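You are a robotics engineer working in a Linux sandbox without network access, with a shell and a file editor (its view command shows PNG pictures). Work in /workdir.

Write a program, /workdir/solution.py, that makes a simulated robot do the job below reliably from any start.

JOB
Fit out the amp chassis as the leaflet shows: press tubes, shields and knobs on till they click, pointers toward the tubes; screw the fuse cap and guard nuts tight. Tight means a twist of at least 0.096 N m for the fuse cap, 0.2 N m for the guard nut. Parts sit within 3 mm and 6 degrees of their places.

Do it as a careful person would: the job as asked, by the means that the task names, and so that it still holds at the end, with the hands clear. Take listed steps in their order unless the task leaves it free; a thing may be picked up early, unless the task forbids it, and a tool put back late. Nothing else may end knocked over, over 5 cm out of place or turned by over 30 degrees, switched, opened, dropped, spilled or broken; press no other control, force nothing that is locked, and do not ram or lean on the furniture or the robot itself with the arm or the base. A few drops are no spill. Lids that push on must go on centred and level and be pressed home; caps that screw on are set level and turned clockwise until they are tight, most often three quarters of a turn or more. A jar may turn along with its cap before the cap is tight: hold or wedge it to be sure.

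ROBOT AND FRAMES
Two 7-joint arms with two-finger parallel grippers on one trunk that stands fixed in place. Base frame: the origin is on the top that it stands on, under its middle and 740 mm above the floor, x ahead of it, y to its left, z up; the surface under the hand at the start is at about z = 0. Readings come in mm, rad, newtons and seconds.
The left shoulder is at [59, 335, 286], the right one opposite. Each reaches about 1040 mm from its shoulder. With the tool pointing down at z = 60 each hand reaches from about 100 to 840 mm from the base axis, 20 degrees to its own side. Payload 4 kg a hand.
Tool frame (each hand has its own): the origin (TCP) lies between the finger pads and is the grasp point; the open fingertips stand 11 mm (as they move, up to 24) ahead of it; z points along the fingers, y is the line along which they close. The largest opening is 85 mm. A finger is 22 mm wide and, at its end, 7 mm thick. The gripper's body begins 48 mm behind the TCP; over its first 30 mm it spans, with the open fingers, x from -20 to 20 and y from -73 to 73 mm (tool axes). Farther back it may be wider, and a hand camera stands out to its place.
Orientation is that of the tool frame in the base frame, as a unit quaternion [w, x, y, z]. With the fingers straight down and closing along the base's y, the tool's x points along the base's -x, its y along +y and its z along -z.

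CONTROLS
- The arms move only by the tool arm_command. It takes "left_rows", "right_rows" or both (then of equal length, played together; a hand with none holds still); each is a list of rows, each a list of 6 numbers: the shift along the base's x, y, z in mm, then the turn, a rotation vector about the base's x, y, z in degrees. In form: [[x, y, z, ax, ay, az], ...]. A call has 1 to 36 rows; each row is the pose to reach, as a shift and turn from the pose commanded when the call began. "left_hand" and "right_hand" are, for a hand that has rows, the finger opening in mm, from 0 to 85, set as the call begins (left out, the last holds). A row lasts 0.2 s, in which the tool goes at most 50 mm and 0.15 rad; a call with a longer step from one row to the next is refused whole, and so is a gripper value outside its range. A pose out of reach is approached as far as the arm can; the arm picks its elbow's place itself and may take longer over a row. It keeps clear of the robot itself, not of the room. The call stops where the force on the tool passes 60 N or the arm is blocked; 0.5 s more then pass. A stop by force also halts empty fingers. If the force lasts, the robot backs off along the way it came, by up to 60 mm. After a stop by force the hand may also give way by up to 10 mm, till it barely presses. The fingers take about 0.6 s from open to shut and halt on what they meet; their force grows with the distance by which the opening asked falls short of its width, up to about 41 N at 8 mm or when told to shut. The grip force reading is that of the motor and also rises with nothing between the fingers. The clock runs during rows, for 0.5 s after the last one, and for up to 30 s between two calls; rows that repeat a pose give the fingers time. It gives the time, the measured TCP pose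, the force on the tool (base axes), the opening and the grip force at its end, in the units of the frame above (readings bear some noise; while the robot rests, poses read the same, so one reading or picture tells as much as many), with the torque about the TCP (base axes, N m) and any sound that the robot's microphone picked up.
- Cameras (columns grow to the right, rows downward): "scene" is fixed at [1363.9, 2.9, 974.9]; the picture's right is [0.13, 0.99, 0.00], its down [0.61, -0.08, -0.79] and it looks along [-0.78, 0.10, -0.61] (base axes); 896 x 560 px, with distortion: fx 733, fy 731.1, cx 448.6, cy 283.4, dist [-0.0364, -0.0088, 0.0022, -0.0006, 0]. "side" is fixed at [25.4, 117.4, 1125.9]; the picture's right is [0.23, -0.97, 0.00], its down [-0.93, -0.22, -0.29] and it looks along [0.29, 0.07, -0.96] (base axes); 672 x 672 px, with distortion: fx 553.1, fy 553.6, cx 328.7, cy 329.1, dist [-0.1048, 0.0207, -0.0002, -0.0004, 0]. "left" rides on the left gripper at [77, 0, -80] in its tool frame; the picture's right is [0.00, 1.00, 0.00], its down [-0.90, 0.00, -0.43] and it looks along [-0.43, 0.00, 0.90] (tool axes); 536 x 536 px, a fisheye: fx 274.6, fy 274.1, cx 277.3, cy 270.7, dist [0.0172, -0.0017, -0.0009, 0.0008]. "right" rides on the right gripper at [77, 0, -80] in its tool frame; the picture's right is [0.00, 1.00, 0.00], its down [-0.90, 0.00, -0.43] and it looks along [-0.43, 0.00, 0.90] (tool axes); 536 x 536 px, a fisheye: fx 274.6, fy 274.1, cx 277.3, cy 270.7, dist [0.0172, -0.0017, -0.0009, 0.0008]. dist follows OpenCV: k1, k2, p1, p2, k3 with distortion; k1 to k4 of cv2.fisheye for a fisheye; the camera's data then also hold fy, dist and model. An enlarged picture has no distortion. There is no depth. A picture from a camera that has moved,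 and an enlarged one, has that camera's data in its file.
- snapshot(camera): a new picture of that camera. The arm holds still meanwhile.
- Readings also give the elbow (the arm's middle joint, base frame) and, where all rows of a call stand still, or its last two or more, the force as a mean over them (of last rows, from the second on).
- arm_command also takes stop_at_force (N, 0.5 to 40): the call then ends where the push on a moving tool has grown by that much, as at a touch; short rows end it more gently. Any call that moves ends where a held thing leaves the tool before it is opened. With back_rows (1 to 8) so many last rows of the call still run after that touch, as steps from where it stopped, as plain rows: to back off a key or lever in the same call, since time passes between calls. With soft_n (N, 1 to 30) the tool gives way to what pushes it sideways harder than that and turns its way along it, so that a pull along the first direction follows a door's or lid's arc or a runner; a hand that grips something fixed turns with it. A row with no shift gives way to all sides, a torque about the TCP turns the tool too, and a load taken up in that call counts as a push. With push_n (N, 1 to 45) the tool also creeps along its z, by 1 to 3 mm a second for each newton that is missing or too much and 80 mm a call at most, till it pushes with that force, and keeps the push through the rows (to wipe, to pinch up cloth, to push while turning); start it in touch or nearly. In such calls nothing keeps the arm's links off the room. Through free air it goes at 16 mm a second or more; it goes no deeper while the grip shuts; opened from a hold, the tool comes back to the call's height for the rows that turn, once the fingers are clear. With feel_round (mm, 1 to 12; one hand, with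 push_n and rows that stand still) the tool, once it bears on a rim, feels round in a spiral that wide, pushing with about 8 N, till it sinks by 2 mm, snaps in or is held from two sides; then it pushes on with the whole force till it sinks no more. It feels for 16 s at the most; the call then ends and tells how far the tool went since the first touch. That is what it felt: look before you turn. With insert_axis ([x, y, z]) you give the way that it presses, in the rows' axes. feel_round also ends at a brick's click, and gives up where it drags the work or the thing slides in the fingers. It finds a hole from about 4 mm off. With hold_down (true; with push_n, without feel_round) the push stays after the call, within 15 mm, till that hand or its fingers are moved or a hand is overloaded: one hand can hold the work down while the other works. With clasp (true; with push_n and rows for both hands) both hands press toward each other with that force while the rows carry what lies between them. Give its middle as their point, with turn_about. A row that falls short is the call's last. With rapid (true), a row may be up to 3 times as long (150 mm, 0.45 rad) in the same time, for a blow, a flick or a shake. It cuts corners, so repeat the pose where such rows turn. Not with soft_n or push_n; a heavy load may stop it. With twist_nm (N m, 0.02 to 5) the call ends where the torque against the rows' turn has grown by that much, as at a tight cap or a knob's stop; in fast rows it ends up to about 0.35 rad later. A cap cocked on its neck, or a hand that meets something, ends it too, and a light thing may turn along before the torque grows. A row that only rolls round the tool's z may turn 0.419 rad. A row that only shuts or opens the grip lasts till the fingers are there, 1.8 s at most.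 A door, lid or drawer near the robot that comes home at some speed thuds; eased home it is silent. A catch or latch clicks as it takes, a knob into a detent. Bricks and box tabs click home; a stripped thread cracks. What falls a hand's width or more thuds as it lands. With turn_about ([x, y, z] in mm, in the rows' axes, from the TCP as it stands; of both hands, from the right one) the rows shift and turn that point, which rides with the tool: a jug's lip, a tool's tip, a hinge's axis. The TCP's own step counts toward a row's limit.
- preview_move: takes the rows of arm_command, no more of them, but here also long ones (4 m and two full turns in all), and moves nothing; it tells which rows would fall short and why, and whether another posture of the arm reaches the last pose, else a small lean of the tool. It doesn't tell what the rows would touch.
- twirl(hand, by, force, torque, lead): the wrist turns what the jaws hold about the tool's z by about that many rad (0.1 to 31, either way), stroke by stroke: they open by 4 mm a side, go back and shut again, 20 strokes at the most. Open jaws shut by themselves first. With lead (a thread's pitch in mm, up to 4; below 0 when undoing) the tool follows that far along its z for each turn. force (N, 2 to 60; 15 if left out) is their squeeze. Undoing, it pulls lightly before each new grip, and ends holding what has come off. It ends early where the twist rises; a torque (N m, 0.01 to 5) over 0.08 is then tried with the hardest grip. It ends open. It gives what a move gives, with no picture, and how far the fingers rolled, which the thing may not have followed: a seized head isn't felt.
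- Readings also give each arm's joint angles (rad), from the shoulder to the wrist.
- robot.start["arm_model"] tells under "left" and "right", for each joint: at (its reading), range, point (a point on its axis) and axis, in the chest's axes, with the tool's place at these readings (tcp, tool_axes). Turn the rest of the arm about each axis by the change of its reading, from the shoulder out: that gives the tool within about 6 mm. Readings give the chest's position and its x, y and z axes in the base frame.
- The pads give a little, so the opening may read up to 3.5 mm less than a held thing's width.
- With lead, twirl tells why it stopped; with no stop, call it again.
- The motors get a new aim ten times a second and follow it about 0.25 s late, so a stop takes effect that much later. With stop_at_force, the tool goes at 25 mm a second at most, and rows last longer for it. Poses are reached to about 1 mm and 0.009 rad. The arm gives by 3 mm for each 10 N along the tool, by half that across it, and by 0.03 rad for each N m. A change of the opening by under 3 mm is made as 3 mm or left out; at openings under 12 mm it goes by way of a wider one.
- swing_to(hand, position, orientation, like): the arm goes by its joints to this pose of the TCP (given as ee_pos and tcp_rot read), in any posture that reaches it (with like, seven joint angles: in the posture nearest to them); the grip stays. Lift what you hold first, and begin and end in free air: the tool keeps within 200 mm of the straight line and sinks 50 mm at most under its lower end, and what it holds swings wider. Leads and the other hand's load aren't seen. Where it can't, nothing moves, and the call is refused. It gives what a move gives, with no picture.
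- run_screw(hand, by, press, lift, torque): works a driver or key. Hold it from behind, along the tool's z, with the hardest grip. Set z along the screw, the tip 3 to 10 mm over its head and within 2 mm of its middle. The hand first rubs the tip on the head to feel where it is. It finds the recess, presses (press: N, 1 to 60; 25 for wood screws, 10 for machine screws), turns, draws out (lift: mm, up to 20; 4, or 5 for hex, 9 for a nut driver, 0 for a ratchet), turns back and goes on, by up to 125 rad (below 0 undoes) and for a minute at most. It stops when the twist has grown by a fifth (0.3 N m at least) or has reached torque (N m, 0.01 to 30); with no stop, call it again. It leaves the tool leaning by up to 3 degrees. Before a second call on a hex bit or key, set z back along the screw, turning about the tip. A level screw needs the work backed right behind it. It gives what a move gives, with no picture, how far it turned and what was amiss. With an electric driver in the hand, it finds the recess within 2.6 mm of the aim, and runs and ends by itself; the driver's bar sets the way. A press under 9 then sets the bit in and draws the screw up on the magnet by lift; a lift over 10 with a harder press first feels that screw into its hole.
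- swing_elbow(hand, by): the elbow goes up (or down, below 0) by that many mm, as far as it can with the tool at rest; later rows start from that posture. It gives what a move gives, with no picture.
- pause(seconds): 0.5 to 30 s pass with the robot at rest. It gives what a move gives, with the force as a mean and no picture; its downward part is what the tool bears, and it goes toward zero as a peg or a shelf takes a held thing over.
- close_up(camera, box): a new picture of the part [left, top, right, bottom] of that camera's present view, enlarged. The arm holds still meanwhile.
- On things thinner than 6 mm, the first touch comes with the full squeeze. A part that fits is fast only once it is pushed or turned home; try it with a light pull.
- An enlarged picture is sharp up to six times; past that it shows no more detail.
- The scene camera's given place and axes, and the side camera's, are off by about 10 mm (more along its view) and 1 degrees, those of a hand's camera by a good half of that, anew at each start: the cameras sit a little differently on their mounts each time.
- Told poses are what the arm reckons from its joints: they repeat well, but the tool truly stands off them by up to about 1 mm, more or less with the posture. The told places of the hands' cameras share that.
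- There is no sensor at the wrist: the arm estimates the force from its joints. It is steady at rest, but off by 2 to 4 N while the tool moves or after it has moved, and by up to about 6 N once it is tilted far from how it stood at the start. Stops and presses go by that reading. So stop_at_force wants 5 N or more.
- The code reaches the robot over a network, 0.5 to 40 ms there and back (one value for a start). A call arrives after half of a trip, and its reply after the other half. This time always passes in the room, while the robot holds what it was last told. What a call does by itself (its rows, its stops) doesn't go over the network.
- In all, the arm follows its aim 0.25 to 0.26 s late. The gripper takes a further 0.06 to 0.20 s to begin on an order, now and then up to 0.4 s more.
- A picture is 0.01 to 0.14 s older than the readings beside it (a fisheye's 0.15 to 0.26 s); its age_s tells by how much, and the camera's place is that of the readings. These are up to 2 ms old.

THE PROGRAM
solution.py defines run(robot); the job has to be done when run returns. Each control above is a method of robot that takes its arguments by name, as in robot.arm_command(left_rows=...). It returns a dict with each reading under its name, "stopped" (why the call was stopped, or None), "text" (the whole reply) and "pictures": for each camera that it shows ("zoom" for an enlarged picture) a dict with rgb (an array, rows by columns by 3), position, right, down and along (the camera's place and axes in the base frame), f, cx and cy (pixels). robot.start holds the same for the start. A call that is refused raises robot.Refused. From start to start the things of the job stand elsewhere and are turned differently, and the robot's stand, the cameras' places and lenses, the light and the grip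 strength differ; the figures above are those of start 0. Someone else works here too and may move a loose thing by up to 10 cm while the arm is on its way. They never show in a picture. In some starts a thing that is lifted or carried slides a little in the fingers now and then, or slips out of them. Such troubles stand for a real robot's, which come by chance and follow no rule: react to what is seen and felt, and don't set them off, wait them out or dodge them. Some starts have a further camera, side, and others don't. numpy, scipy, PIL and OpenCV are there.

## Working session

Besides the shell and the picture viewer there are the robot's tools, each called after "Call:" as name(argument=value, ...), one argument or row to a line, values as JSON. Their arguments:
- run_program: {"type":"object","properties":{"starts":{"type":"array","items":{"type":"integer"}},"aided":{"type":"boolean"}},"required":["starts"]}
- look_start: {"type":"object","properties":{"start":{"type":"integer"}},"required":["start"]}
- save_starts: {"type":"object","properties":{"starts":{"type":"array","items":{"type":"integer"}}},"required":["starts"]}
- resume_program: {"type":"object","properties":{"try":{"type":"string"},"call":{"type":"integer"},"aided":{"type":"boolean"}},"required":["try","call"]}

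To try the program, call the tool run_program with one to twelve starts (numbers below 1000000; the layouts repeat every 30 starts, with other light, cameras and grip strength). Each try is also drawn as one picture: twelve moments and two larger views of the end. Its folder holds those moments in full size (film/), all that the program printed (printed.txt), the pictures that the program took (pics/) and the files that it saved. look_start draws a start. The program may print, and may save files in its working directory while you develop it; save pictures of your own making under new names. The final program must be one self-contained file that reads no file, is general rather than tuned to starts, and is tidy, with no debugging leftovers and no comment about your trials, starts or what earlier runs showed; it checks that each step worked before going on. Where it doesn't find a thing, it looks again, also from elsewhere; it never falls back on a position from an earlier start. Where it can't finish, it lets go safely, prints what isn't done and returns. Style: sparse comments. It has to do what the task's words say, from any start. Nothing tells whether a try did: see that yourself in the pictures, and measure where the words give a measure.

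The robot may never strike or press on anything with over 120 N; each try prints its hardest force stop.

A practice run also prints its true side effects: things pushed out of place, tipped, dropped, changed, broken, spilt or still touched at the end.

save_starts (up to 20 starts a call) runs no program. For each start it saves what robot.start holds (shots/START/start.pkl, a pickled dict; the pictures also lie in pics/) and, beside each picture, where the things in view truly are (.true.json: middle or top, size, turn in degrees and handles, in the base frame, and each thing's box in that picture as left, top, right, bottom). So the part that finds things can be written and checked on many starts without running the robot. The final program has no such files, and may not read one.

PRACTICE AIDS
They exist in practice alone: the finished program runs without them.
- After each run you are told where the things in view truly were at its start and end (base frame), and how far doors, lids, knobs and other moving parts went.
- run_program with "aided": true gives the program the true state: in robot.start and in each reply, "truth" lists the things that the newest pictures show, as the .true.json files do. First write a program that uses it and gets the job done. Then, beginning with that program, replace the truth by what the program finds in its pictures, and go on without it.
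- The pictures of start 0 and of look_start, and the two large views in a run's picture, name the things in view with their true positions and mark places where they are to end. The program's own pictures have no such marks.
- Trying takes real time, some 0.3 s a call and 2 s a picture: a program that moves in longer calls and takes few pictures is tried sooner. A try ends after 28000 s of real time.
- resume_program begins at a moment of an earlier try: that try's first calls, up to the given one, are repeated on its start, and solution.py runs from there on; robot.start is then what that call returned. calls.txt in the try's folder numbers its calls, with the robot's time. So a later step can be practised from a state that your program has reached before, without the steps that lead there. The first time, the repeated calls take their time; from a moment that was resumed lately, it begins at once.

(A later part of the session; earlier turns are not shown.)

```bash
cd /workdir; cat dev/p4_arm.py; cat dev/x4.py; cat dev/patch.py
```

```text
# ---------------------------------------------------------------- arms

class Arm:
    """One arm with its gripper and camera: readings, moves, and ways that keep clear of the things."""

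    def __init__(self, cell, name):
        self.cell, self.name = cell, name
        self.side = 1 if name == "left" else -1
        self.kin = Kinematics(cell.now["arm_model"][name], vec(*cell.now["chest position"]))
        self.lens = {k: cell.now["pictures"][name][k] for k in ("f", "cx", "cy")}
        self.mount, self.offsets, self.shift = MOUNT, [], np.zeros(3)
        self.held = self.in_hand = self.gripped = None
        self.ordered, self.misses = self.told, 0
        x, y, z = self.kin.shoulder
        self.column = Thing("column", frame((x, y, 0)), [post(0, z - 100, 50), post(z - 100, z + 45, 62)])
        Q = self.kin.postures(frame((130, 700 * self.side, 400), turn(UP, 90 * self.side) @ DOWN), (-20, 20))[0]
        self.parked = min(Q, key=lambda q: self.kin.forward(q)[0][3, 0] - 100 * q[1] + norm(q - self.q))

    def read(self, key):
        return np.array(self.cell.now[self.name + "_" + key], float)

    @property
    def told(self):
        w, *xyz = self.read("tcp_rot")
        return frame(self.read("ee_pos"), Rotation.from_quat([*xyz, w]).as_matrix())

    @property
    def bias(self):
        return self.shift + (np.mean(self.offsets, 0) if self.offsets else 0)

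    @property
    def pose(self):
        return shifted(self.told, self.bias)

    @property
    def aim(self):
        return shifted(self.ordered, self.bias)

    @property
    def q(self):
        return self.read("joint angles")

    @property
    def width(self):
        return float(self.read("width"))

    @property
    def load(self):
        return self.pose @ self.in_hand

    def balls(self):
        rows = hand_balls(round(min(self.width, 85)))
        if self.held:
            P = apply(self.in_hand, self.held.skin())
            rows = np.vstack([rows, np.column_stack([P, np.zeros(len(P))])])
        return rows[:, :3], rows[:, 3]

    def as_things(self, q):
        P, _, R = self.kin.forward(q)
        links = [Thing("link", axis_frame(a, b - a), [post(-25, norm(b - a) + 50, 52)])
                 for a, b in ((self.kin.shoulder, P[3]), (P[3], P[5]))]
        hand = [box(-53, 98, -46, 46, -170, -76), box(-20, 20, -75, 75, -110, 25), post(-360, -100, 52)]
        shoulder = [post(-self.kin.shoulder[2], -100, 58), post(-100, 45, 78)]
        return [*links, Thing("hand", frame(P[7], R), hand), Thing("shoulder", frame(self.kin.shoulder), shoulder)]

    @property
    def other(self):
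        return self.cell.arms[self.side > 0]

    def aside(self):
        return self.as_things(self.parked)

    def obstacles(self, skip=None):
        return self.cell.besides(skip) + self.other.as_things(self.other.q)

    def link_gap(self, Q, things):
        P = self.kin.forward(Q)[0]
        s = np.linspace(0, 1, 8)[:, None]
        wrist = P[..., 5:6, :] + (P[..., 7:, :] - P[..., 5:6, :]) * s[1:3]
        links = [P[..., 3:4, :] + (P[..., k:k + 1, :] - P[..., 3:4, :]) * part for k, part in ((1, s[:5]), (5, s))]
        things = [t for t in things if t is not self.column]
        return clearance(np.concatenate([*links, wrist], -2), vec(64, 60, 54, 50, 50, 64, 60, 54, 48, 45, 45, 50, 54, 48, 44), things, 40)

    def gap(self, Q, things):
        """The least gap between the arm with its load and the things, for each posture."""
        (P, _, R), (B, radii) = self.kin.forward(Q), self.balls()
        return np.minimum(clearance(B @ R.swapaxes(-1, -2) + P[..., 7:, :], radii, things), self.link_gap(Q, things))

    def posture(self, poses, things, near=None):
        """The best posture at the first pose from which the tool can go on through the others, and its cost."""
        Q, swing = self.kin.postures(poses[0])
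        if not len(Q) or not self.kin.spans(np.array(poses)).all():
            return None, np.inf
        slack, ok, follow = self.kin.slack(Q), np.ones(len(Q), bool), Q
        for T in poses[1:]:
            follow, reached = self.kin.track(follow, T)
            slack, ok = np.minimum(slack, self.kin.slack(follow)), ok & reached
        ok &= (slack > 0.1) & (Q[:, 1] > -0.5)
        if ok.any():
            ok[ok] = np.minimum(self.link_gap(Q[ok], things), self.link_gap(follow[ok], things)) > 12
        if not ok.any():
            return None, np.inf
        away = np.abs(Q - (self.q if near is None else near))
        cost = 0.6 * swing + (0.25 if near is None else 0.5) * away.max(1) + 0.08 * away.sum(1) + 3 * np.maximum(0, 0.4 - slack)
        best = np.where(ok, cost, np.inf).argmin()
        return self.kin.track(Q[best], poses[0])[0], cost[best]

    def route(self, goal):
        """Postures, joined by straight lines in the joints, that lead to the goal, or None; trees grow from both ends."""
        things, ends, rng = self.obstacles(), np.array([self.q, goal]), self.cell.rng
        tight = self.gap(ends, things)

        def advance(a, b):
            Q = np.linspace(a, b, int(np.abs(b - a).sum() / 0.05) + 2)
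            need = np.minimum((tight - 2 + 25 * np.abs(Q[:, None] - ends).sum(2)).min(1), 20)
            for k in range(1, len(Q), 24):
                blocked = self.gap(Q[k:k + 24], things) < need[k:k + 24]
                if blocked.any():
                    return Q[max(k + blocked.argmax() - 4, 0)]
            return b

        def moved(q, shift):
            P, _, R = self.kin.forward(q)
            for s in (0.33, 0.67, 1):
                q = self.kin.track(q, frame(P[7] + shift * s, R))[0]
            return q

        trees = [[[q]] for q in ends]
        for k in range(600):
            own, other = trees[k % 2], trees[1 - k % 2]
            if k < 9:
                aim = moved(own[0][0], UP * (0, 60, 130, 220, 300)[(k + 1) // 2])
            elif k % 3 == 0:
                aim = moved(own[rng.integers(len(own))][-1], rng.normal((0, 0, 80), 80))
            else:
                aim = ends[0] + rng.random(7) * (ends[1] - ends[0]) + rng.normal(size=7) * min(k / 100, 1.5)
            aim = np.clip(aim, np.maximum(self.kin.low + 0.1, (-9, -0.6, -9, 0.5, -9, -9, -9)), self.kin.high - 0.1)
            way = min(own, key=lambda way: norm(way[-1] - aim))
            own.append(way := [*way, advance(way[-1], aim)])
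            back = min(other, key=lambda back: norm(back[-1] - way[-1]))
            other.append(back := [*back, advance(back[-1], way[-1])])
            if back[-1] is way[-1]:
                way, short = (way + back[-2::-1])[::-1 if k % 2 else 1], [0]
                while (i := short[-1]) < len(way) - 1:
                    short.append(next(j for j in range(len(way) - 1, i, -1) if j == i + 1 or advance(way[i], way[j]) is way[j]))
                return [way[i] for i in short[1:]]
        return None

    def reach(self, goal):
        """Go to a posture by a free way, found anew whenever the arm strays from it; whether the arm got there."""
        P, _, R = self.kin.forward(goal)
        for _ in range(4):
            if not (way := self.route(goal)):
                break
            all(self.swing(q) for q in way)
            now, _, turned = self.kin.forward(self.q)
            if (norm(now - P)[[3, 7]] < (90, 12)).all() and norm(rotvec(R.T @ turned)) < 0.1:
                return True
        return False

    def travel(self, goal):
        if goal is None or not self.reach(goal):
            raise Trouble(f"the {self.name} arm does not get there")

    def swing(self, goal):
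        """Go straight by the joints, in as few calls as the robot takes; whether they end at the goal."""
        start, reply = self.q, None
        if np.abs(goal - start).max() < 0.01:
            return True
        P, _, R = self.kin.forward(np.linspace(start, goal, 13))
        path, end = P[:, 7], frame(P[-1, 7] - self.bias, R[-1])
        if norm(path - np.linspace(path[0], path[-1], 13)).max() < 160 and path[:, 2].min() > path[::12, 2].min() - 35:
            *xyz, w = Rotation.from_matrix(R[-1]).as_quat()
            with contextlib.suppress(Trouble):
                reply = self.cell.call("swing_to", hand=self.name, position=end[:3, 3].tolist(), orientation=[w, *xyz], like=goal.tolist())
        if reply:
            self.moved(reply, end)
        elif np.abs(goal - start).max() > 0.15:
            return self.swing((start + goal) / 2) and self.swing(goal)
        else:
            self.line(shifted(end, self.bias))
        return np.abs(goal - self.q).max() < 0.3 and norm(self.pose[:3, 3] - path[-1]) < 12

    def moved(self, reply, end):
        """Note the pose that the arm is now told to hold, and see that its load is still there."""
        off = norm(end[:3, 3] - self.told[:3, 3]) - 3 - norm(self.read("force"))
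        self.ordered = self.told if reply["stopped"] or off > 0 else end
        if self.held and (self.width < self.gripped - 3 or "left the tool" in reply["text"]):
            self.cell.lost, self.held = Thing(self.held.kind, self.load), None
            raise Trouble(f"the {self.cell.lost.kind} slipped out of the fingers")

    def through(self, poses, width=None, **options):
        """Move the tool through poses, one to a row; with a width, the fingers go there first. Whether it was stopped."""
        now = self.aim
        rows = [np.r_[T[:3, 3] - now[:3, 3], np.degrees(rotvec(T[:3, :3] @ now[:3, :3].T))].tolist() for T in poses]
        if width is not None:
            rows, options[self.name + "_hand"] = [[0] * 6] * 3 * bool(rows) + (rows or [[0] * 6]), float(np.clip(width, 0, 85))
        reply = self.cell.call("arm_command", **{self.name + "_rows": rows}, **options)
        self.moved(reply, self.told if "push_n" in options else shifted([now, *poses][-1], -self.bias))
        return bool(reply["stopped"])

    def line(self, T, step=40, **options):
        now = self.aim
        n = min(int(max(norm(T[:3, 3] - now[:3, 3]) / step, norm(rotvec(T[:3, :3] @ now[:3, :3].T)) / 0.14)) + 1, 33)
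        return self.through([blend(now, T, (k + 1) / n) for k in range(n)], **options)

    def grip(self, width):
        if abs(width - self.width) > 2:
            self.through([], width)

    def sink(self, tool):
        """Go down toward a pose till the tool or its load touches something; how far above the pose it stays."""
        for _ in range(2):
            if self.pose[2, 3] - tool[2, 3] < 1 or not self.line(tool, step=2, stop_at_force=6):
                break
        return self.pose[2, 3] - tool[2, 3]

    def press(self, most):
        """Push straight down, harder and harder, till a click is heard; then ease off."""
        top, start = self.pose[2, 3], self.read("force")[2]
        for _ in range(int(most / 2.5)):
            if self.cell.clicked or self.read("force")[2] - start > most or self.pose[2, 3] < top - 7:
                break
            self.line(lifted(self.aim, -2.2), step=1.2)
        self.line(lifted(self.aim, self.pose[2, 3] - self.aim[2, 3]), step=5)

    def picture(self, target, half=135):
        """An enlarged picture round a point, half a box wide in the camera's pixels."""
        X = apply(inv(self.pose @ self.mount), target)
        middle = vec(self.lens["cx"], self.lens["cy"]) + self.lens["f"] * np.arctan2(norm(X[:2]), X[2]) * unit(X[:2])
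        u, v = np.clip(middle, half + 50, 486 - half).astype(int).tolist()
        shot = self.cell.call("close_up", camera=self.name, box=[u - half, v - half, u + half, v + half])["pictures"]["zoom"]
        axes = Rotation.from_matrix(np.column_stack([shot["right"], shot["down"], shot["along"]])).as_matrix()
        tool = frame(shot["position"], axes) @ inv(MOUNT)
        self.offsets = self.offsets[-30:] + [tool[:3, 3] - self.told[:3, 3]]
        return View(shot["rgb"], shot["f"], vec(shot["cx"], shot["cy"]), shifted(tool, self.shift), self.mount, X[2], self.width)

    def look(self, targets, distance, earlier=(), half=135):
        """Pictures of the points, each from a side unlike the ones before."""
        self.cell.make_way(self)
        views, things, (B, radii) = [], self.obstacles(), self.balls()
        choices = np.array(list(itertools.product(range(0, 360, 24), (-14, 2, 18), (0, 50, 120))), float)
        R = spin(2, np.radians(choices[:, 0])) @ spin(1, np.radians(choices[:, 1])) @ DOWN
        sight = R @ MOUNT[:3, :3] @ vec(0, np.sin(AIM), np.cos(AIM))
        for target in np.array(targets, float):
            eyes = target - sight * (distance + choices[:, 2:])
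            places = eyes - R @ MOUNT[:3, 3]
            others = [t for t in things if t.distance(target[None]) > 4]
            hidden = clearance(target - sight[:, None] * np.arange(20, 200, 12)[:, None], 0, others) < 5
            cost = choices[:, 2] / 70 + 4 * hidden + angle(R[:, :, 0], self.pose[:3, 0]) / 200
            for view in [*earlier, *views]:
                cost += 3 * np.exp(-(angle(eyes - target, view.eye - target) / 24) ** 2)
                cost += 0.4 * np.exp(-(angle(R[:, :, 0], view.tool[:3, 0]) / 40) ** 2)
            options = []
            for k in np.argsort(cost):
                if clearance((B @ R[k].T + places[k])[None], radii, things)[0] > 22:
                    q, effort = self.posture([frame(places[k], R[k])], things)
                    options += [(cost[k] + effort, q)] * (q is not None)
                if len(options) == 8:
                    break
            if any(self.reach(q) for _, q in sorted(options, key=lambda option: option[0])[:3]):
                views.append(self.picture(target, half))
        return views
# righting practice: drop a small part so that it tumbles, fetch it again, and so on
D.extra=False; D.practice=False
class Fetched(Exception): pass
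_insert=insert
def insert(cell,arm,kind,goal):
    if D.practice: raise Fetched(arm,goal)
    _insert(cell,arm,kind,goal)
_bp=best_plan
def best_plan(arms,part,options,goal,things,enough=12):
    if D.practice and goal.slant==45 and enough==12 and part.axis[2]>.9: return _bp(arms,part,[g for g in options if g.hold.slant==45],goal,things,3) or _bp(arms,part,options,goal,things)
    return _bp(arms,part,options,goal,things,enough)
def drop(cell,arm,kind,goal):
    rng,th=cell.rng,cell.things; tray=cell.fixed['parts tray'].middle
    for n in range(3000):
        s=rng.uniform(0,.75); zone=(1-s)*tray+s*goal.poses[0,:3,3]+np.r_[rng.uniform(-70,70,2),0]; zone[2]=0
        while min(t.distance(zone[None])[0] for t in th)<1: zone[2]+=2
        R=turn(UP,rng.uniform(0,360))@turn(np.r_[rng.normal(size=2),0],rng.uniform(60-n/80,80))@DOWN; T=frame(zone+UP*rng.uniform(22,45+n/60),R)@frame(-apply(arm.in_hand,(0,0,10)))
        if kind=='guard nut' and angle((T@arm.in_hand)[:3,2],UP)<120-n/40: continue
        if zone[2]<60 and hand_gap(T[None],50,th)[0]>5 and (q:=arm.posture([T],th+arm.other.aside)[0]) is not None and np.abs(q-arm.q).max()<1.6+n/200: break
    arm.travel(q); cell.lost,arm.held=Thing(kind,arm.load),None; arm.through([arm.aim]*6,50); log('!! DROPPED',kind,cell.lost.middle)
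_likely=Cell.likely
def likely(s,kind):
    L=_likely(s,kind); T=[p for p in L if p.axis[2]<.5]
    return T if T and D.practice and sys._getframe(1).f_code.co_name=='seek' and sys._getframe(2).f_code.co_name=='find' else L
Cell.likely=likely
def practise(c,step,n,until):
    D.practice=True
    for k in range(n+1):
        if c.now['t']>until: break
        t=c.now['t']
        try: _carry(c,step); log('X step',step,False); break
        except Fetched as f:
            log('X step',step,True); arm,goal=f.args
            try:
                if k<n and c.now['t']<until-100: drop(c,arm,step[0],goal)
                else: break
            except Trouble as e: log('!!',e)
    D.practice=False
    try: recover(c)
    except Trouble as e: log('!!',e)
def job(robot):
    c=Cell(robot); c.survey(); c.rng=np.random.default_rng(int(abs(c.arms[0].lens['f'])*1000))
    practise(c,('knob',SHAFTS[0]),7,1900); practise(c,('guard nut',STUDS[1]),3,c.now['t']+800); practise(c,('fuse',HOLDER),3,c.now['t']+700); print('All done')
_run=job; PATIENCE=700
import os,pickle,time,builtins,traceback,sys
np.set_printoptions(precision=1,suppress=True,linewidth=200)
_NAME={'power tube':'power tube','rectifier tube':'rectifier','preamp tube':'preamp tube','tube shield':'shield','guard nut':'guard nut','fuse cap':'fuse cap','fuse':'fuse','pointer knob':'knob','tube guard':'guard'}
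class D: cell=None; shots=[]; n=0; truth=[]; f=None; extra=True; cpu=0; last=None
def log(*a):
    if D.f is None: D.f=open('log.txt','w'); os.makedirs('im',exist_ok=True)
    builtins.print(f"{D.n} {D.cell.now['t']:.0f}" if D.cell else '',*a,file=D.f,flush=True)
def print(*a):
    log('!!',*a)
    if str(a[0]).startswith(('Not','All')): builtins.print(*a,D.cell.now['t'])
def versus(kind,T):
    c=apply(T,(3*(kind=='knob'),0,Thing(kind,T).high[2]/2)); L=[t for t in D.truth if _NAME.get(t['name'])==kind]; own=f'{c} t{angle(T[:3,2],UP):.1f}'
    if not L: return own
    t=min(L,key=lambda t:norm(c-t['centre'])); d=c-t['centre']
    if kind=='knob' and norm(d)>20: return own
    return own+f" err{d} dt{angle(T[:3,2],UP)-t['tilt']:.1f}"+(f" dyaw{(yaw_of(T)-t['yaw'])%180-90:.1f}" if kind in('knob','guard') else '')
_call=Cell.call
def call(s,name,**k):
    D.cell=s; cpu=time.process_time()-D.cpu
    try: r=_call(s,name,**k)
    except Trouble as e: log('REFUSED',name,e,np.array(k.get('like',0))); raise
    D.n+=1; D.truth=r.get('truth',D.truth); D.last=r; h=k.get('hand') or ('left' if 'left_rows' in k else 'right' if 'right_rows' in k else None)
    if h:
        arm=s.arms[HANDS.index(h)]; who=[f.name for f in traceback.extract_stack()[-14:-1] if f.name not in('call','through','line','swing','reach','travel','w','<genexpr>')][-2:]
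        note=[l[:150] for l in r['text'].split('\n') if l.startswith(('heard','stopped','fingers','felt','feel','note','since'))]
        if who[-1:]==['roll'] or who[:1]==['screw']: note.append(str([(t['centre'][2],t['yaw']) for t in D.truth if t['name'] in('guard nut','fuse cap') and norm(np.array(t['centre'])-arm.pose[:3,3])<40]))
        log('  ',name[:5],h[0],*who,arm.pose[:3,3],'d',arm.pose[:3,3]-(np.array(k['position'])+arm.bias if 'position' in k else arm.aim[:3,3]+k[h+'_rows'][-1][:3]),'F',arm.read('force'),f"Mz{arm.read('ft_torque')[2]:.2f} w{arm.width}",*note,'| '+versus(arm.held.kind,arm.load) if arm.held else '',f'cpu{cpu:.0f}' if cpu>3 else '')
        if k.get('feel_round') or name=='twirl': log('TEXT',[l for l in r['text'].split('\n') if not l.startswith(('left_','right_','t:','chest'))])
    D.cpu=time.process_time()
    return r
Cell.call=call
def keep(z,**k):
    c=D.cell; cv2.imwrite(f'im/{len(D.shots)}.jpg',z['rgb'][...,::-1],[cv2.IMWRITE_JPEG_QUALITY,96,cv2.IMWRITE_JPEG_SAMPLING_FACTOR,cv2.IMWRITE_JPEG_SAMPLING_FACTOR_444])
    D.shots.append(dict(k,f=z['f'],c=vec(z['cx'],z['cy'])-.5,call=D.n,t=c.now['t'],truth=D.truth,loose=[(p.kind,p.pose,getattr(p,'sureness',0)) for p in c.loose],done=list(c.done),held=[(a.held.kind,a.load,a.name) for a in c.arms if a.held],arms=[(a.pose,a.width,a.q) for a in c.arms]))
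    if len(D.shots)%10==0: dump()
def dump():
    c=D.cell; pickle.dump(dict(shots=D.shots,fixed={k:t.pose for k,t in c.fixed.items()},mount={a.name:a.mount for a in c.arms},shift={a.name:a.shift for a in c.arms}),open('shots.pkl','wb'))
_picture=Arm.picture
def picture(s,target,half=135):
    v=_picture(s,target,half); tag=[f.name for f in traceback.extract_stack()[-6:-1] if f.name not in('look','w','picture')][-1]
    keep(D.last['pictures']['zoom'],hand=s.name,tool=shifted(v.tool,-s.shift),w=s.width,tag=tag,target=np.array(target)); log('   pic',len(D.shots)-1,tag)
    return v
Arm.picture=picture
def scene(target,tag,half=70):
    S=D.cell.robot.start['pictures']['scene']; R=np.column_stack([S['right'],S['down'],S['along']]); X=(target+20*UP-S['position'])@R; u,v=(X[:2]/X[2]*S['f']+(S['cx'],S['cy'])).astype(int).tolist()
    z=D.cell.call('close_up',camera='scene',box=[u-half,v-half,u+half,v+half])['pictures']['zoom']
    keep(z,hand='scene',tool=frame(z['position'],Rotation.from_matrix(np.column_stack([z['right'],z['down'],z['along']])).as_matrix()),w=85,tag=tag,target=np.array(target))
def wrapped(owner,name,before=None,after=None):
    f=owner[name] if isinstance(owner,dict) else getattr(owner,name)
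    def w(*a,**k):
        if before: before(*a,**k)
        r=f(*a,**k)
        if after: after(r,*a,**k)
        return r
    owner.__setitem__(name,w) if isinstance(owner,dict) else setattr(owner,name,w)
G=globals()
wrapped(G,'install',lambda c,k,p:log('== install',k,p))
wrapped(G,'relocate',lambda c,p,*g:log('== relocate',p.kind),lambda r,*a:log('== relocated',r))
wrapped(G,'best_push',None,lambda r,a,p,*t:log('== push',p.kind,r and (r[0].name,r[2][:3,3],r[3],r[4])))
wrapped(G,'pick',lambda c,p:log(f'== pick {p.arm.name} slant{p.grasp.hold.slant} w{p.grasp.hold.width} open{p.grasp.opening} tilt{tilt(p.grasp.tool):.0f} cost{p.cost:.1f} hold',p.grasp.hold.pose[:3,3]))
wrapped(G,'screw',lambda c,p,*h:log('== screw',p.kind))
wrapped(G,'press_on_top',lambda c,p,h:log('== top',p.kind))
wrapped(Cell,'closer',None,lambda r,c,p:log('== closer',p.kind,p.middle,'->',r and f'{versus(r.kind,r.pose)} s{r.sureness:.2f}'))
wrapped(Cell,'survey',None,lambda r,c:log('== survey',c.chassis.pose[:2,3],yaw_of(c.chassis.pose),[a.shift for a in c.arms],*[f'\n     {p.kind} {versus(p.kind,p.pose)} s{p.sureness:.2f}' for p in c.loose]))
wrapped(G,'bring',None,lambda r,a,g:D.extra and a.picture(a.load[:3,3],150))
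_let_go=let_go
def let_go(arm,opening=None):
    part=arm.held
    if part: log(f'== release lean{angle(arm.load[:3,2],UP):.0f} tilt{tilt(arm.pose):.0f}')
    _let_go(arm,opening)
    if part and D.extra: arm.picture(part.middle,150)
wrapped(Cell,'check_seat',lambda c,h:log('== check',c.chassis.pose[:2,3]),lambda r,c,h:log('== checked',c.chassis.pose[:2,3]))
_carry=carry_out
def carry_out(c,step): return c.now['t']<4200 and _carry(c,step)
PATIENCE=1000
_run=run
def run(robot):
    try: _run(robot)
    except Exception: log(traceback.format_exc()); builtins.print(traceback.format_exc()[-600:])
    finally:
        if D.cell: dump()
        for t in D.truth: log('END',t['name'],t['centre'],t['tilt'],t['yaw'])
```

```bash
cd /workdir; for r in runs/024_*; do echo == $r; grep -hE "X step|Error|Traceback" $r/log.txt | cut -c1-140; cat $r/printed.txt | sort | uniq -c | sort -rn | head -8; done
```

```text
== runs/024_start400
100 230 X step ('knob', (-78, -80)) True
328 958 X step ('knob', (-78, -80)) False
347 1012 X step ('guard nut', (58, -60)) True
372 1081 X step ('guard nut', (58, -60)) True
399 1148 X step ('guard nut', (58, -60)) True
428 1221 X step ('guard nut', (58, -60)) True
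447 1260 X step ('fuse', (-72, -160)) True
472 1320 X step ('fuse', (-72, -160)) True
515 1425 X step ('fuse', (-72, -160)) True
565 1564 X step ('fuse', (-72, -160)) True
      1 All done 1577.2
== runs/024_start402
113 265 X step ('knob', (-78, -80)) True
171 419 X step ('knob', (-78, -80)) True
352 838 X step ('knob', (-78, -80)) True
642 1570 X step ('knob', (-78, -80)) False
662 1626 X step ('guard nut', (58, -60)) True
724 1789 X step ('guard nut', (58, -60)) True
997 2593 X step ('guard nut', (58, -60)) False
1011 2623 X step ('fuse', (-72, -160)) True
1114 2878 X step ('fuse', (-72, -160)) True
1159 3005 X step ('fuse', (-72, -160)) True
1207 3121 X step ('fuse', (-72, -160)) True
      1 All done 3142.1
== runs/024_start403
126 275 X step ('knob', (-78, -80)) True
239 577 X step ('knob', (-78, -80)) True
343 852 X step ('knob', (-78, -80)) True
372 941 X step ('knob', (-78, -80)) True
405 1030 X step ('knob', (-78, -80)) True
532 1356 X step ('knob', (-78, -80)) True
647 1654 X step ('knob', (-78, -80)) True
675 1715 X step ('knob', (-78, -80)) True
696 1756 X step ('guard nut', (58, -60)) True
724 1841 X step ('guard nut', (58, -60)) True
750 1919 X step ('guard nut', (58, -60)) True
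810 2070 X step ('guard nut', (58, -60)) True
832 2131 X step ('fuse', (-72, -160)) True
1251 3166 X step ('fuse', (-72, -160)) False
      1 All done 3166.2
== runs/024_start404
114 254 X step ('knob', (-78, -80)) True
166 398 X step ('knob', (-78, -80)) True
194 469 X step ('knob', (-78, -80)) True
414 1029 X step ('knob', (-78, -80)) True
475 1181 X step ('knob', (-78, -80)) True
762 1920 X step ('knob', (-78, -80)) False
776 1946 X step ('guard nut', (58, -60)) True
793 2004 X step ('guard nut', (58, -60)) True
961 2455 X step ('guard nut', (58, -60)) True
1012 2579 X step ('guard nut', (58, -60)) True
1031 2612 X step ('fuse', (-72, -160)) True
1103 2759 X step ('fuse', (-72, -160)) True
1440 3501 X step ('fuse', (-72, -160)) False
      1 All done 3500.6
== runs/024_start406
111 272 X step ('knob', (-78, -80)) True
169 420 X step ('knob', (-78, -80)) True
196 485 X step ('knob', (-78, -80)) True
247 611 X step ('knob', (-78, -80)) True
267 668 X step ('knob', (-78, -80)) True
350 887 X step ('knob', (-78, -80)) True
376 949 X step ('knob', (-78, -80)) True
406 1025 X step ('knob', (-78, -80)) True
428 1067 X step ('guard nut', (58, -60)) True
505 1302 X step ('guard nut', (58, -60)) True
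547 1476 X step ('guard nut', (58, -60)) True
576 1566 X step ('guard nut', (58, -60)) True
595 1603 X step ('fuse', (-72, -160)) True
700 1848 X step ('fuse', (-72, -160)) True
735 1930 X step ('fuse', (-72, -160)) True
791 2087 X step ('fuse', (-72, -160)) True
      1 All done 2099.0
== runs/024_start409
114 265 X step ('knob', (-78, -80)) True
375 1024 X step ('knob', (-78, -80)) False
395 1084 X step ('guard nut', (58, -60)) True
425 1186 X step ('guard nut', (58, -60)) True
459 1285 X step ('guard nut', (58, -60)) True
502 1391 X step ('guard nut', (58, -60)) True
524 1446 X step ('fuse', (-72, -160)) True
581 1596 X step ('fuse', (-72, -160)) True
626 1706 X step ('fuse', (-72, -160)) True
667 1796 X step ('fuse', (-72, -160)) True
      1 All done 1806.6
== runs/024_start78
306 680 X step ('knob', (-78, -80)) True
378 870 X step ('knob', (-78, -80)) True
449 1053 X step ('knob', (-78, -80)) True
485 1121 X step ('knob', (-78, -80)) True
512 1186 X step ('knob', (-78, -80)) True
780 1902 X step ('knob', (-78, -80)) False
800 1957 X step ('guard nut', (58, -60)) True
892 2214 X step ('guard nut', (58, -60)) True
920 2312 X step ('guard nut', (58, -60)) True
948 2406 X step ('guard nut', (58, -60)) True
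971 2458 X step ('fuse', (-72, -160)) True
1191 3184 X step ('fuse', (-72, -160)) False
      1 All done 3184.4
== runs/024_start87
287 673 X step ('knob', (-78, -80)) True
312 734 X step ('knob', (-78, -80)) True
599 1510 X step ('knob', (-78, -80)) False
617 1550 X step ('guard nut', (58, -60)) True
644 1630 X step ('guard nut', (58, -60)) True
669 1695 X step ('guard nut', (58, -60)) True
868 2512 X step ('guard nut', (58, -60)) False
885 2552 X step ('fuse', (-72, -160)) True
1247 3392 X step ('fuse', (-72, -160)) False
      1 All done 3392.1
```

```bash
cd /workdir; python3 dev/ev2.py 024 knob 2500
```

```text
## start400 @[319 -401 18] t0 s0.61; 93:pick R s0 w11.2 tilt0; => True t230
  ; !103 DROPPED  [236.8 -278.8 88.5]; @[261 -411 17] t125 s0.43; 116:pick R s116.99999991757328 w32.6199722052564 tilt8; lean125; put; @[143 -24 10] t129 s0.40; 135:pick R s129.16406264950098 w32.38626548875719 tilt0; lean125; put; @[147 -5 9] t125 s0.39; 152:pick R s125.00000000165123 w32.61105663132179 tilt0; lean125; put; @[131 -109 9] t125 s0.37; 170:pick L s124.9999999957643 w32.60455015882097 tilt0; lean125; put; @[129 -125 9] t125 s0.38; 194:pick L s125.0000000282815 w32.63882812584575 tilt0; lean125; put; @[151 85 9] t125 s0.41; 215:pick R s125.00000000046732 w32.60751718656306 tilt0; lean125; put; @[124 117 9] t125 s0.41; 238:pick L s116.99999994592056 w32.62101225686473 tilt8; lean125; put; @[149 -78 9] t123 s0.37; 259:pick L s123.84527079753713 w32.515915593603125 tilt0; lean125; put; @[124 -204 9] t125 s0.41; 284:pick L s125.00000000203431 w32.612064911624486 tilt0; lean125; put; @[128 -183 10] t125 s0.40; 310:pick L s92.99999997514048 w32.085062942457135 tilt32; lean35; put; => False t958
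  
## start402 @[257 -189 18] t0 s0.60; 102:pick L s0 w11.2 tilt0; => True t265
  ; !117 DROPPED  [323.1 -163.3 45.7]; @[307 -203 18] t0 s0.60; 133:pick L s0 w32 tilt0; lean0; put; @[287 -161. 18] t0 s0.59; 159:pick L s0 w11.2 tilt0; => True t419
  ; !174 DROPPED  [335.5 -93.8 103.6]; @[365 -157 17] t120 s0.33; norel; 195:PUSH; @[376. -167. 19] t125 s0.41; 215:pick R s125.29708340825712 w32.52354288625202 tilt0; lean125; put; @[464 -156 17] t125 s0.41; 233:pick R s124.99999993682474 w32.61419669347322 tilt0; lean125; put; @[569. -160 9] t125 s0.44; 251:pick R s125.00000001142926 w32.60293707478979 tilt0; lean125; put; @[264 -159 17] t125 s0.40; 269:pick R s124.99999998433515 w32.61893151249211 tilt0; lean125; put; @[449 -161. 18] t125 s0.44; 289:pick R s125.8997415079898 w32.50179318014858 tilt0; lean125; put; @[566 -162 9] t125 s0.40; 307:pick R s124.9999999523412 w32.59397651861343 tilt0; lean125; put; @[143 -29 9] t125 s0.44; 325:pick R s101.00000000005335 w32.64197583714595 tilt24; lean35; put; @[337 -163 18] t0 s0.59; 345:pick R s0 w11.2 tilt0; => True t838
  ; !354 DROPPED  [282.8 -83.4 103.9]; @[316 -57 71] t34 s0.28; norel; 366:PUSH; @[319 -72. 64] t124 s0.36; 384:pick R s124.04188472565005 w32.50192665908949 tilt0; lean125; put; @[286 -159 17] t125 s0.40; 402:pick R s124.99999996753922 w32.634142581781816 tilt0; lean125; put; @[466 -158 17] t125 s0.41; 420:pick R s124.99999992661851 w32.60317004073852 tilt0; lean125; put; @[570 -160 9] t125 s0.48; 437:pick R s125.00000000598676 w32.63429922746707 tilt0; lean125; put; @[326 -158 17] t125 s0.40; 455:pick R s116.99999998980186 w32.60017679389449 tilt8; lean125; put; @[566 -163 9] t125 s0.47; 472:pick R s116.99999998743407 w32.540756143545195 tilt8; lean125; put; @[484. -64 9] t125 s0.37; norel; 490:PUSH; @[476 -87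 9] t125 s0.40; norel; 510:PUSH; @[462. -36 9] t125 s0.39; norel; 534:PUSH; @[464 -24 9] t125 s0.40; norel; 553:PUSH; @[467 -17. 10.] t125 s0.41; norel; 565:PUSH; @[454 91 10] t125 s0.29; norel; 580:PUSH; @[455 -94 10] t90 s0.39; 595:pick R s89.99999999560147 w30.918183999711097 tilt0; !602 fingers missed ; @[455 -94 10.] t90 s0.40; 631:pick L s89.9999999910442 w30.646826060575265 tilt0; !642 fingers missed ; => False t1570
  
## start403 @[289. -385 18] t0 s0.62; 99:pick R s15 w32 tilt15; lean0; put; @[389 -328 18] t0 s0.61; 119:pick R s0 w11.2 tilt0; => True t275
  ; !130 DROPPED  [188.4 -136.1 92.2]; @[12 -124 9] t125 s0.41; 144:pick L s124.99999998368705 w32.5327472476707 tilt0; lean125; put; @[128 94 9] t125 s0.36; 169:pick L s116.99999999698659 w32.62764134475729 tilt8; lean125; put; @[249. -329. 17] t125 s0.40; 193:pick R s108.99999997447517 w32.5324757979547 tilt16; lean125; put; @[514 -337 11] t90 s0.40; 211:pick R s90.0000000237934 w32.637253300425044 tilt0; lean45; put; @[518 -338 10] t0 s0.55; 230:pick R s0 w11.2 tilt0; => True t577
  ; !246 DROPPED  [313.9 -377. 32.2]; @[309 -396 18] t125 s0.34; norel; 261:PUSH; @[306 -381 17] t125 s0.39; 286:pick R s124.99999998061763 w32.607687477214824 tilt0; lean125; put; @[510 -328 9] t125 s0.46; 307:pick L s92.99999995766363 w32.645430654549955 tilt32; lean35; put; @[502 -335 10] t0 s0.63; 335:pick R s0 w11.2 tilt0; => True t852
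  ; !347 DROPPED  [256.6 -334.4 42.3]; @[269 -326 18] t0 s0.55; 359:pick L s0 w11.2 tilt0; => True t941
  ; !379 DROPPED  [212. -337.3 54.7]; @[209 -339 18] t0 s0.68; 395:pick L s0 w11.2 tilt0; => True t1030
  ; !410 DROPPED  [258.5 -411.6 53.5]; @[264 -418 18] t0 s0.52; norel; 426:PUSH; @[263 -409 18] t0 s0.58; norel; 439:PUSH; @[243 -410 18] t0 s0.59; norel; 465:PUSH; @[282 -397 18] t0 s0.64; norel; 483:PUSH; @[206 -396 18] t0 s0.66; 504:pick R s30 w32 tilt30; lean20; put; @[509. -335 10] t0 s0.59; 525:pick R s0 w11.2 tilt0; => True t1356
  ; !536 DROPPED  [240.7 -230.9 96.]; @[239 -212 64] t0 s0.33; 549:pick L s0 w32 tilt0; lean0; put; @[127 -270 10] t0 err[0 -1 -0] dt0 dyaw-0 s0.57; norel; 576:PUSH; @[149. -384 10] t0 s0.64; norel; 598:PUSH; @[137. -475 10] t0 s0.64; 619:pick R s38 w32 tilt38; lean20; put; @[506 -334 10] t0 s0.61; 640:pick R s0 w11.2 tilt0; => True t1654
  ; !652 DROPPED  [234.9 -311.5 37.2]; @[229 -317 24] t80 s0.37; 666:pick R s24.896408288857867 w22.990357227025754 tilt56; => True t1715
  ; lean20
## start404 @[263 -328 18] t0 err[-0 0 -0] dt0 dyaw-0 s0.57; 104:pick L s0 w11.2 tilt0; => True t254
  ; !118 DROPPED  [292.1 -184.5 87.4]; @[305. -187 64] t0 err[-1. 1 -0] dt0 dyaw-1 s0.42; 133:pick L s30.0 w32 tilt30; lean20; put; @[326 -380 18] t0 s0.65; 158:pick R s0 w11.2 tilt0; => True t398
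  ; !170 DROPPED  [368.7 -312. 36.3]; @[128 -166 10] t0 err[-0 0 -0] dt0 dyaw-0 s0.52; 183:pick L s0 w11.2 tilt0; => True t469
  ; !198 DROPPED  [314.5 -240. 81.1]; @[326 -246 64] t0 err[-0 0 -0] dt0 dyaw0 s0.53; norel; 216:PUSH; @[326. -258 64] t0 err[-1. 0 -0] dt0 dyaw1 s0.48; 234:pick L s15.0 w32 tilt15; !244 fingers missed ; @[326 -258 64] t0 err[0 0 -0] dt0 dyaw-0 s0.57; 265:pick L s15.0 w32 tilt15; !276 fingers missed ; @[325 -258 64] t0 err[-0 0 -0] dt0 dyaw-1 s0.47; 300:pick L s15 w32 tilt15; !309 fingers missed ; @[209 -350 10] t0 s0.62; 333:PUSH; !345  had to be moved; @[325 -258 64] t0 err[-0 0 -0] dt0 dyaw-2 s0.39; 369:pick L s15.0 w32 tilt15; !379 fingers missed ; @[232 -337 10] t0 s0.60; 403:pick L s0 w11.2 tilt0; => True t1029
  ; !417 DROPPED  [261.3 -262. 97.9]; @[326 -258 64] t0 err[0 0 -0] dt0 dyaw0 s0.55; 433:pick L s15.0 w32 tilt15; !443 fingers missed ; @[265 -268 64] t0 s0.56; 463:pick L s0 w11.2 tilt0; => True t1181
  ; !480 DROPPED  [238.2 -184.1 102.2]; @None; @[245 -146 63] t125 s0.31; 501:pick L s124.99999994841528 w32.59452208318919 tilt0; lean125; put; @[151 -53 10] t122 s0.39; 529:pick L s82.7877655916678 w32.50051739533285 tilt40; lean35; put; @[326 -258 64] t0 err[0 0 -0] dt0 dyaw0 s0.52; 558:pick L s15.0 w32 tilt15; !568 fingers missed ; @; 589:pick L s15 w32 tilt15; !600 fingers missed ; @[325 -257 64] t0 err[-0 0 -0] dt0 dyaw-0 s0.46; 624:pick L s15 w32 tilt15; !635 fingers missed ; @[325 -258. 64] t0 err[-0 -0. -0] dt0 dyaw-1 s0.48; 661:PUSH; !672  had to be moved; @[325 -271 64] t0 err[-0 0 -0] dt0 dyaw-2 s0.52; 697:pick R s0 w32 tilt0; !704 fingers missed ; @[325 -272 64] t0 err[-0 -0 -0] dt0 dyaw-1 s0.57; 726:pick R s0 w32 tilt0; !733 fingers missed ; @; 755:pick R s0 w32 tilt0; !762 fingers missed ; => False t1920
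  
## start406 @[229 -205 18] t0 s0.56; 101:pick L s0 w11.2 tilt0; => True t272
  ; !114 DROPPED  [327.5 -163. 54.]; @[294 -153 18] t125 s0.43; 129:pick L s100.99999996330209 w32.427018575071855 tilt24; lean45; put; @[351 -171 18] t0 s0.60; 162:pick R s0 w11.2 tilt0; => True t420
  ; !174 DROPPED  [309.4 -212.1 48.6]; @[307 -210 18] t0 s0.55; 189:pick R s0 w11.2 tilt0; => True t485
  ; !199 DROPPED  [293.2 -78.1 90.7]; @[142 -121 10] t0 s0.51; 206:pick L s0 w11.2 tilt0; !218 fingers missed ; @[293 -76 64] t0 s0.53; 240:pick R s0 w11.2 tilt0; => True t611
  ; !250 DROPPED  [222.3 -87.4 96.7]; @[96 -89 10] t0 s0.55; 257:pick L s0 w11.2 tilt0; => True t668
  ; !271 DROPPED  [300.2 -171.9 40.1]; @[115 -139 9] t125 s0.39; 286:pick L s124.9999999088213 w32.572800290920185 tilt0; lean125; put; @[147 -21 9] t125 s0.45; 311:pick R s101.00000000404088 w32.627805112893455 tilt24; lean35; put; @[135 -125 10] t0 s0.55; 339:pick L s0 w11.2 tilt0; => True t887
  ; !354 DROPPED  [352.1 -161.5 53.4]; @[317 -173 18] t0 s0.54; 369:pick R s0 w11.2 tilt0; => True t949
  ; !382 DROPPED  [303.2 -74.1 88.5]; @[305. -83 64] t0 s0.54; 395:pick R s0 w23 tilt0; => True t1025
  ; lean20
## start409 @[222 -346 22] t2 s0.65; 103:pick L s0 w11.2 tilt2; => True t265
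  ; !119 DROPPED  [229.1 -142.2 87.3]; @[241 -148 64] t0 s0.35; norel; 135:PUSH; @; norel; 154:PUSH; @[241 -148. 64] t0 s0.29; none; @[242 -147 64] t0 s0.39; nopush; !179 there is no way to take next part; @[241 -149 64] t0 s0.46; norel; 195:PUSH; @; norel; 224:PUSH; @; norel; 253:PUSH; @; norel; 282:PUSH; @[241 -148 64] t0 s0.52; norel; 311:PUSH; @[241 -149 64] t0 s0.50; norel; 340:PUSH; @[241 -148 64] t0 s0.50; norel; 367:PUSH; => False t1024
  
## start78 @[258 -157 13.] t90 err[0 -1 -0.] dt0 dyaw89 s0.27; 108:pick L s106.00000001296151 w31.38853518825971 tilt16; !120 fingers missed ; @[259 -158 14] t90 err[-0 -2 -1] dt9 dyaw89 s0.23; 143:pick R s90 w23 tilt0; !152 fingers missed ; @[260 -159 14] t90 err[0 -3 -1] dt9 dyaw88 s0.24; 177:pick L s105.99999999460967 w22.99832349767496 tilt16; lean45; put; @[501. -245 10] t0 err[-0. -0 -0] dt0 dyaw0 s0.60; 220:pick R s0 w11.2 tilt0; !228 fingers missed ; @None; @[508 -304. 10] t0 err[-0 -1. -0] dt0 dyaw-0 s0.55; 261:PUSH; !268  had to be moved; @[175 -230 18] t0 s0.58; 293:pick L s0 w11.2 tilt0; => True t680
  ; !309 DROPPED  [346.4 -207.3 90.4]; @[379. -282 22] t21 s0.31; norel; 327:PUSH; @[378 -288 23] t79 s0.37; 350:pick R s87.26521302121435 w22.999542484315214 tilt8; lean35; put; @[517 -261 10] t0 s0.58; 371:pick R s0 w11.2 tilt0; => True t870
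  ; !382 DROPPED  [320.1 -200.4 51.9]; @[308 -202 18] t0 s0.44; norel; 396:PUSH; @[301 -212. 18] t0 s0.51; 416:pick L s15.0 w32 tilt15; lean20; put; @[296 -183. 18] t0 s0.64; 442:pick R s0 w11.2 tilt0; => True t1053
  ; !453 DROPPED  [351.8 -197.7 55.3]; @None; @[512 -250. 10] t0 s0.51; 478:pick R s0 w11.2 tilt0; => True t1121
  ; !489 DROPPED  [230.2 -188.7 44.7]; @[224. -189 18] t0 s0.52; 501:pick L s0 w11.2 tilt0; => True t1186
  ; !517 DROPPED  [191.7 -136.9 104.8]; @[211 -159 9] t90 s0.30; 535:pick L s180 w21.00000000113843 tilt16; !542  is not where it was; @[211 -160. 9] t90 s0.29; 564:pick L s180 w21.000000004729515 tilt16; !577 fingers missed ; @[212 -159 9] t90 s0.32; 604:pick L s180 w21.000000029393277 tilt16; lean90; put; @[129 -210 10.] t90 s0.39; 644:pick L s90.00000002582699 w30.625403621133472 tilt0; !657 fingers missed ; @[137 -208 9] t125 s0.42; 682:PUSH; !693  had to be moved; @[147 -196 9] t125 s0.41; 718:pick L s100.9999999851395 w32.64509047288885 tilt24; lean125; put; @[225 -236 17] t125 s0.39; 762:pick L s116.99999996653646 w32.541396970385904 tilt8; lean125; put; => False t1902
  
## start87 @[194 -419 9] t125 s0.42; norel; 98:PUSH; @[187 -374 10] t122 s0.43; 111:pick L s122.39280075222092 w32.491027904835505 tilt0; lean125; put; @[491 171 9] t125 s0.43; 134:pick L s125.00000001218346 w32.63547644426433 tilt0; lean125; put; @[590. 290. 9] t125 s0.42; 151:pick L s124.99999991979588 w32.56344539239643 tilt0; lean125; put; @[588. 288 9] t125 s0.48; 169:pick L s124.9999999580872 w32.61563227107601 tilt0; lean125; put; @[594 290. 9] t125 s0.46; 186:pick L s125.00000001722243 w32.58053683503374 tilt0; lean125; put; @[513 187 9] t125 s0.39; 206:pick L s125.00000001002785 w32.61680302033028 tilt0; lean125; put; @[591 268 9] t125 s0.39; 224:pick L s124.99999999098128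 w32.53488332643224 tilt0; lean125; put; @[527 350. 9] t125 s0.46; 241:pick L s124.99999994315903 w32.593145184847344 tilt0; lean125; put; @[590 329 9] t125 s0.44; 258:pick L s92.9999999868643 w32.653230152210824 tilt32; lean35; put; @[594 325. 10] t0 s0.63; 279:pick L s0 w11.2 tilt0; => True t673
  ; !290 DROPPED  [404.8 -165. 99.3]; @[362 -369 18] t0 s0.59; 305:pick R s0 w11.2 tilt0; => True t734
  ; !316 DROPPED  [328.8 -272.8 93.8]; @None; @[298 -329 10] t179 s0.29; 335:pick R s131.91337780765852 w23.834391093775594 tilt48; !340  is not where it was; @[297 -329 10] t179 s0.26; 357:pick R s139.91337145036292 w29.812914845682883 tilt40; !367 fingers missed ; @; 392:pick R s163.91332176902762 w32.11097608540257 tilt16; !400 fingers missed ; @[296 -325 11] t134 s0.23; nopush; none; @None; @; @[295 -328 10] t179 s0.30; 454:PUSH; @[289 -322 10] t179 s0.26; 483:PUSH; !488  had to be moved; @[312 -323. 13.] t64 s0.29; norel; 511:PUSH; @[412 -324 11] t169 s0.28; 537:pick R s141.47403009617963 w24.489302702702105 tilt32; lean125; put; @[111. -171 10] t179 s0.32; 581:pick L s147.91336258557826 w22.834174728881003 tilt32; lean125; put; => False t1510
  
```

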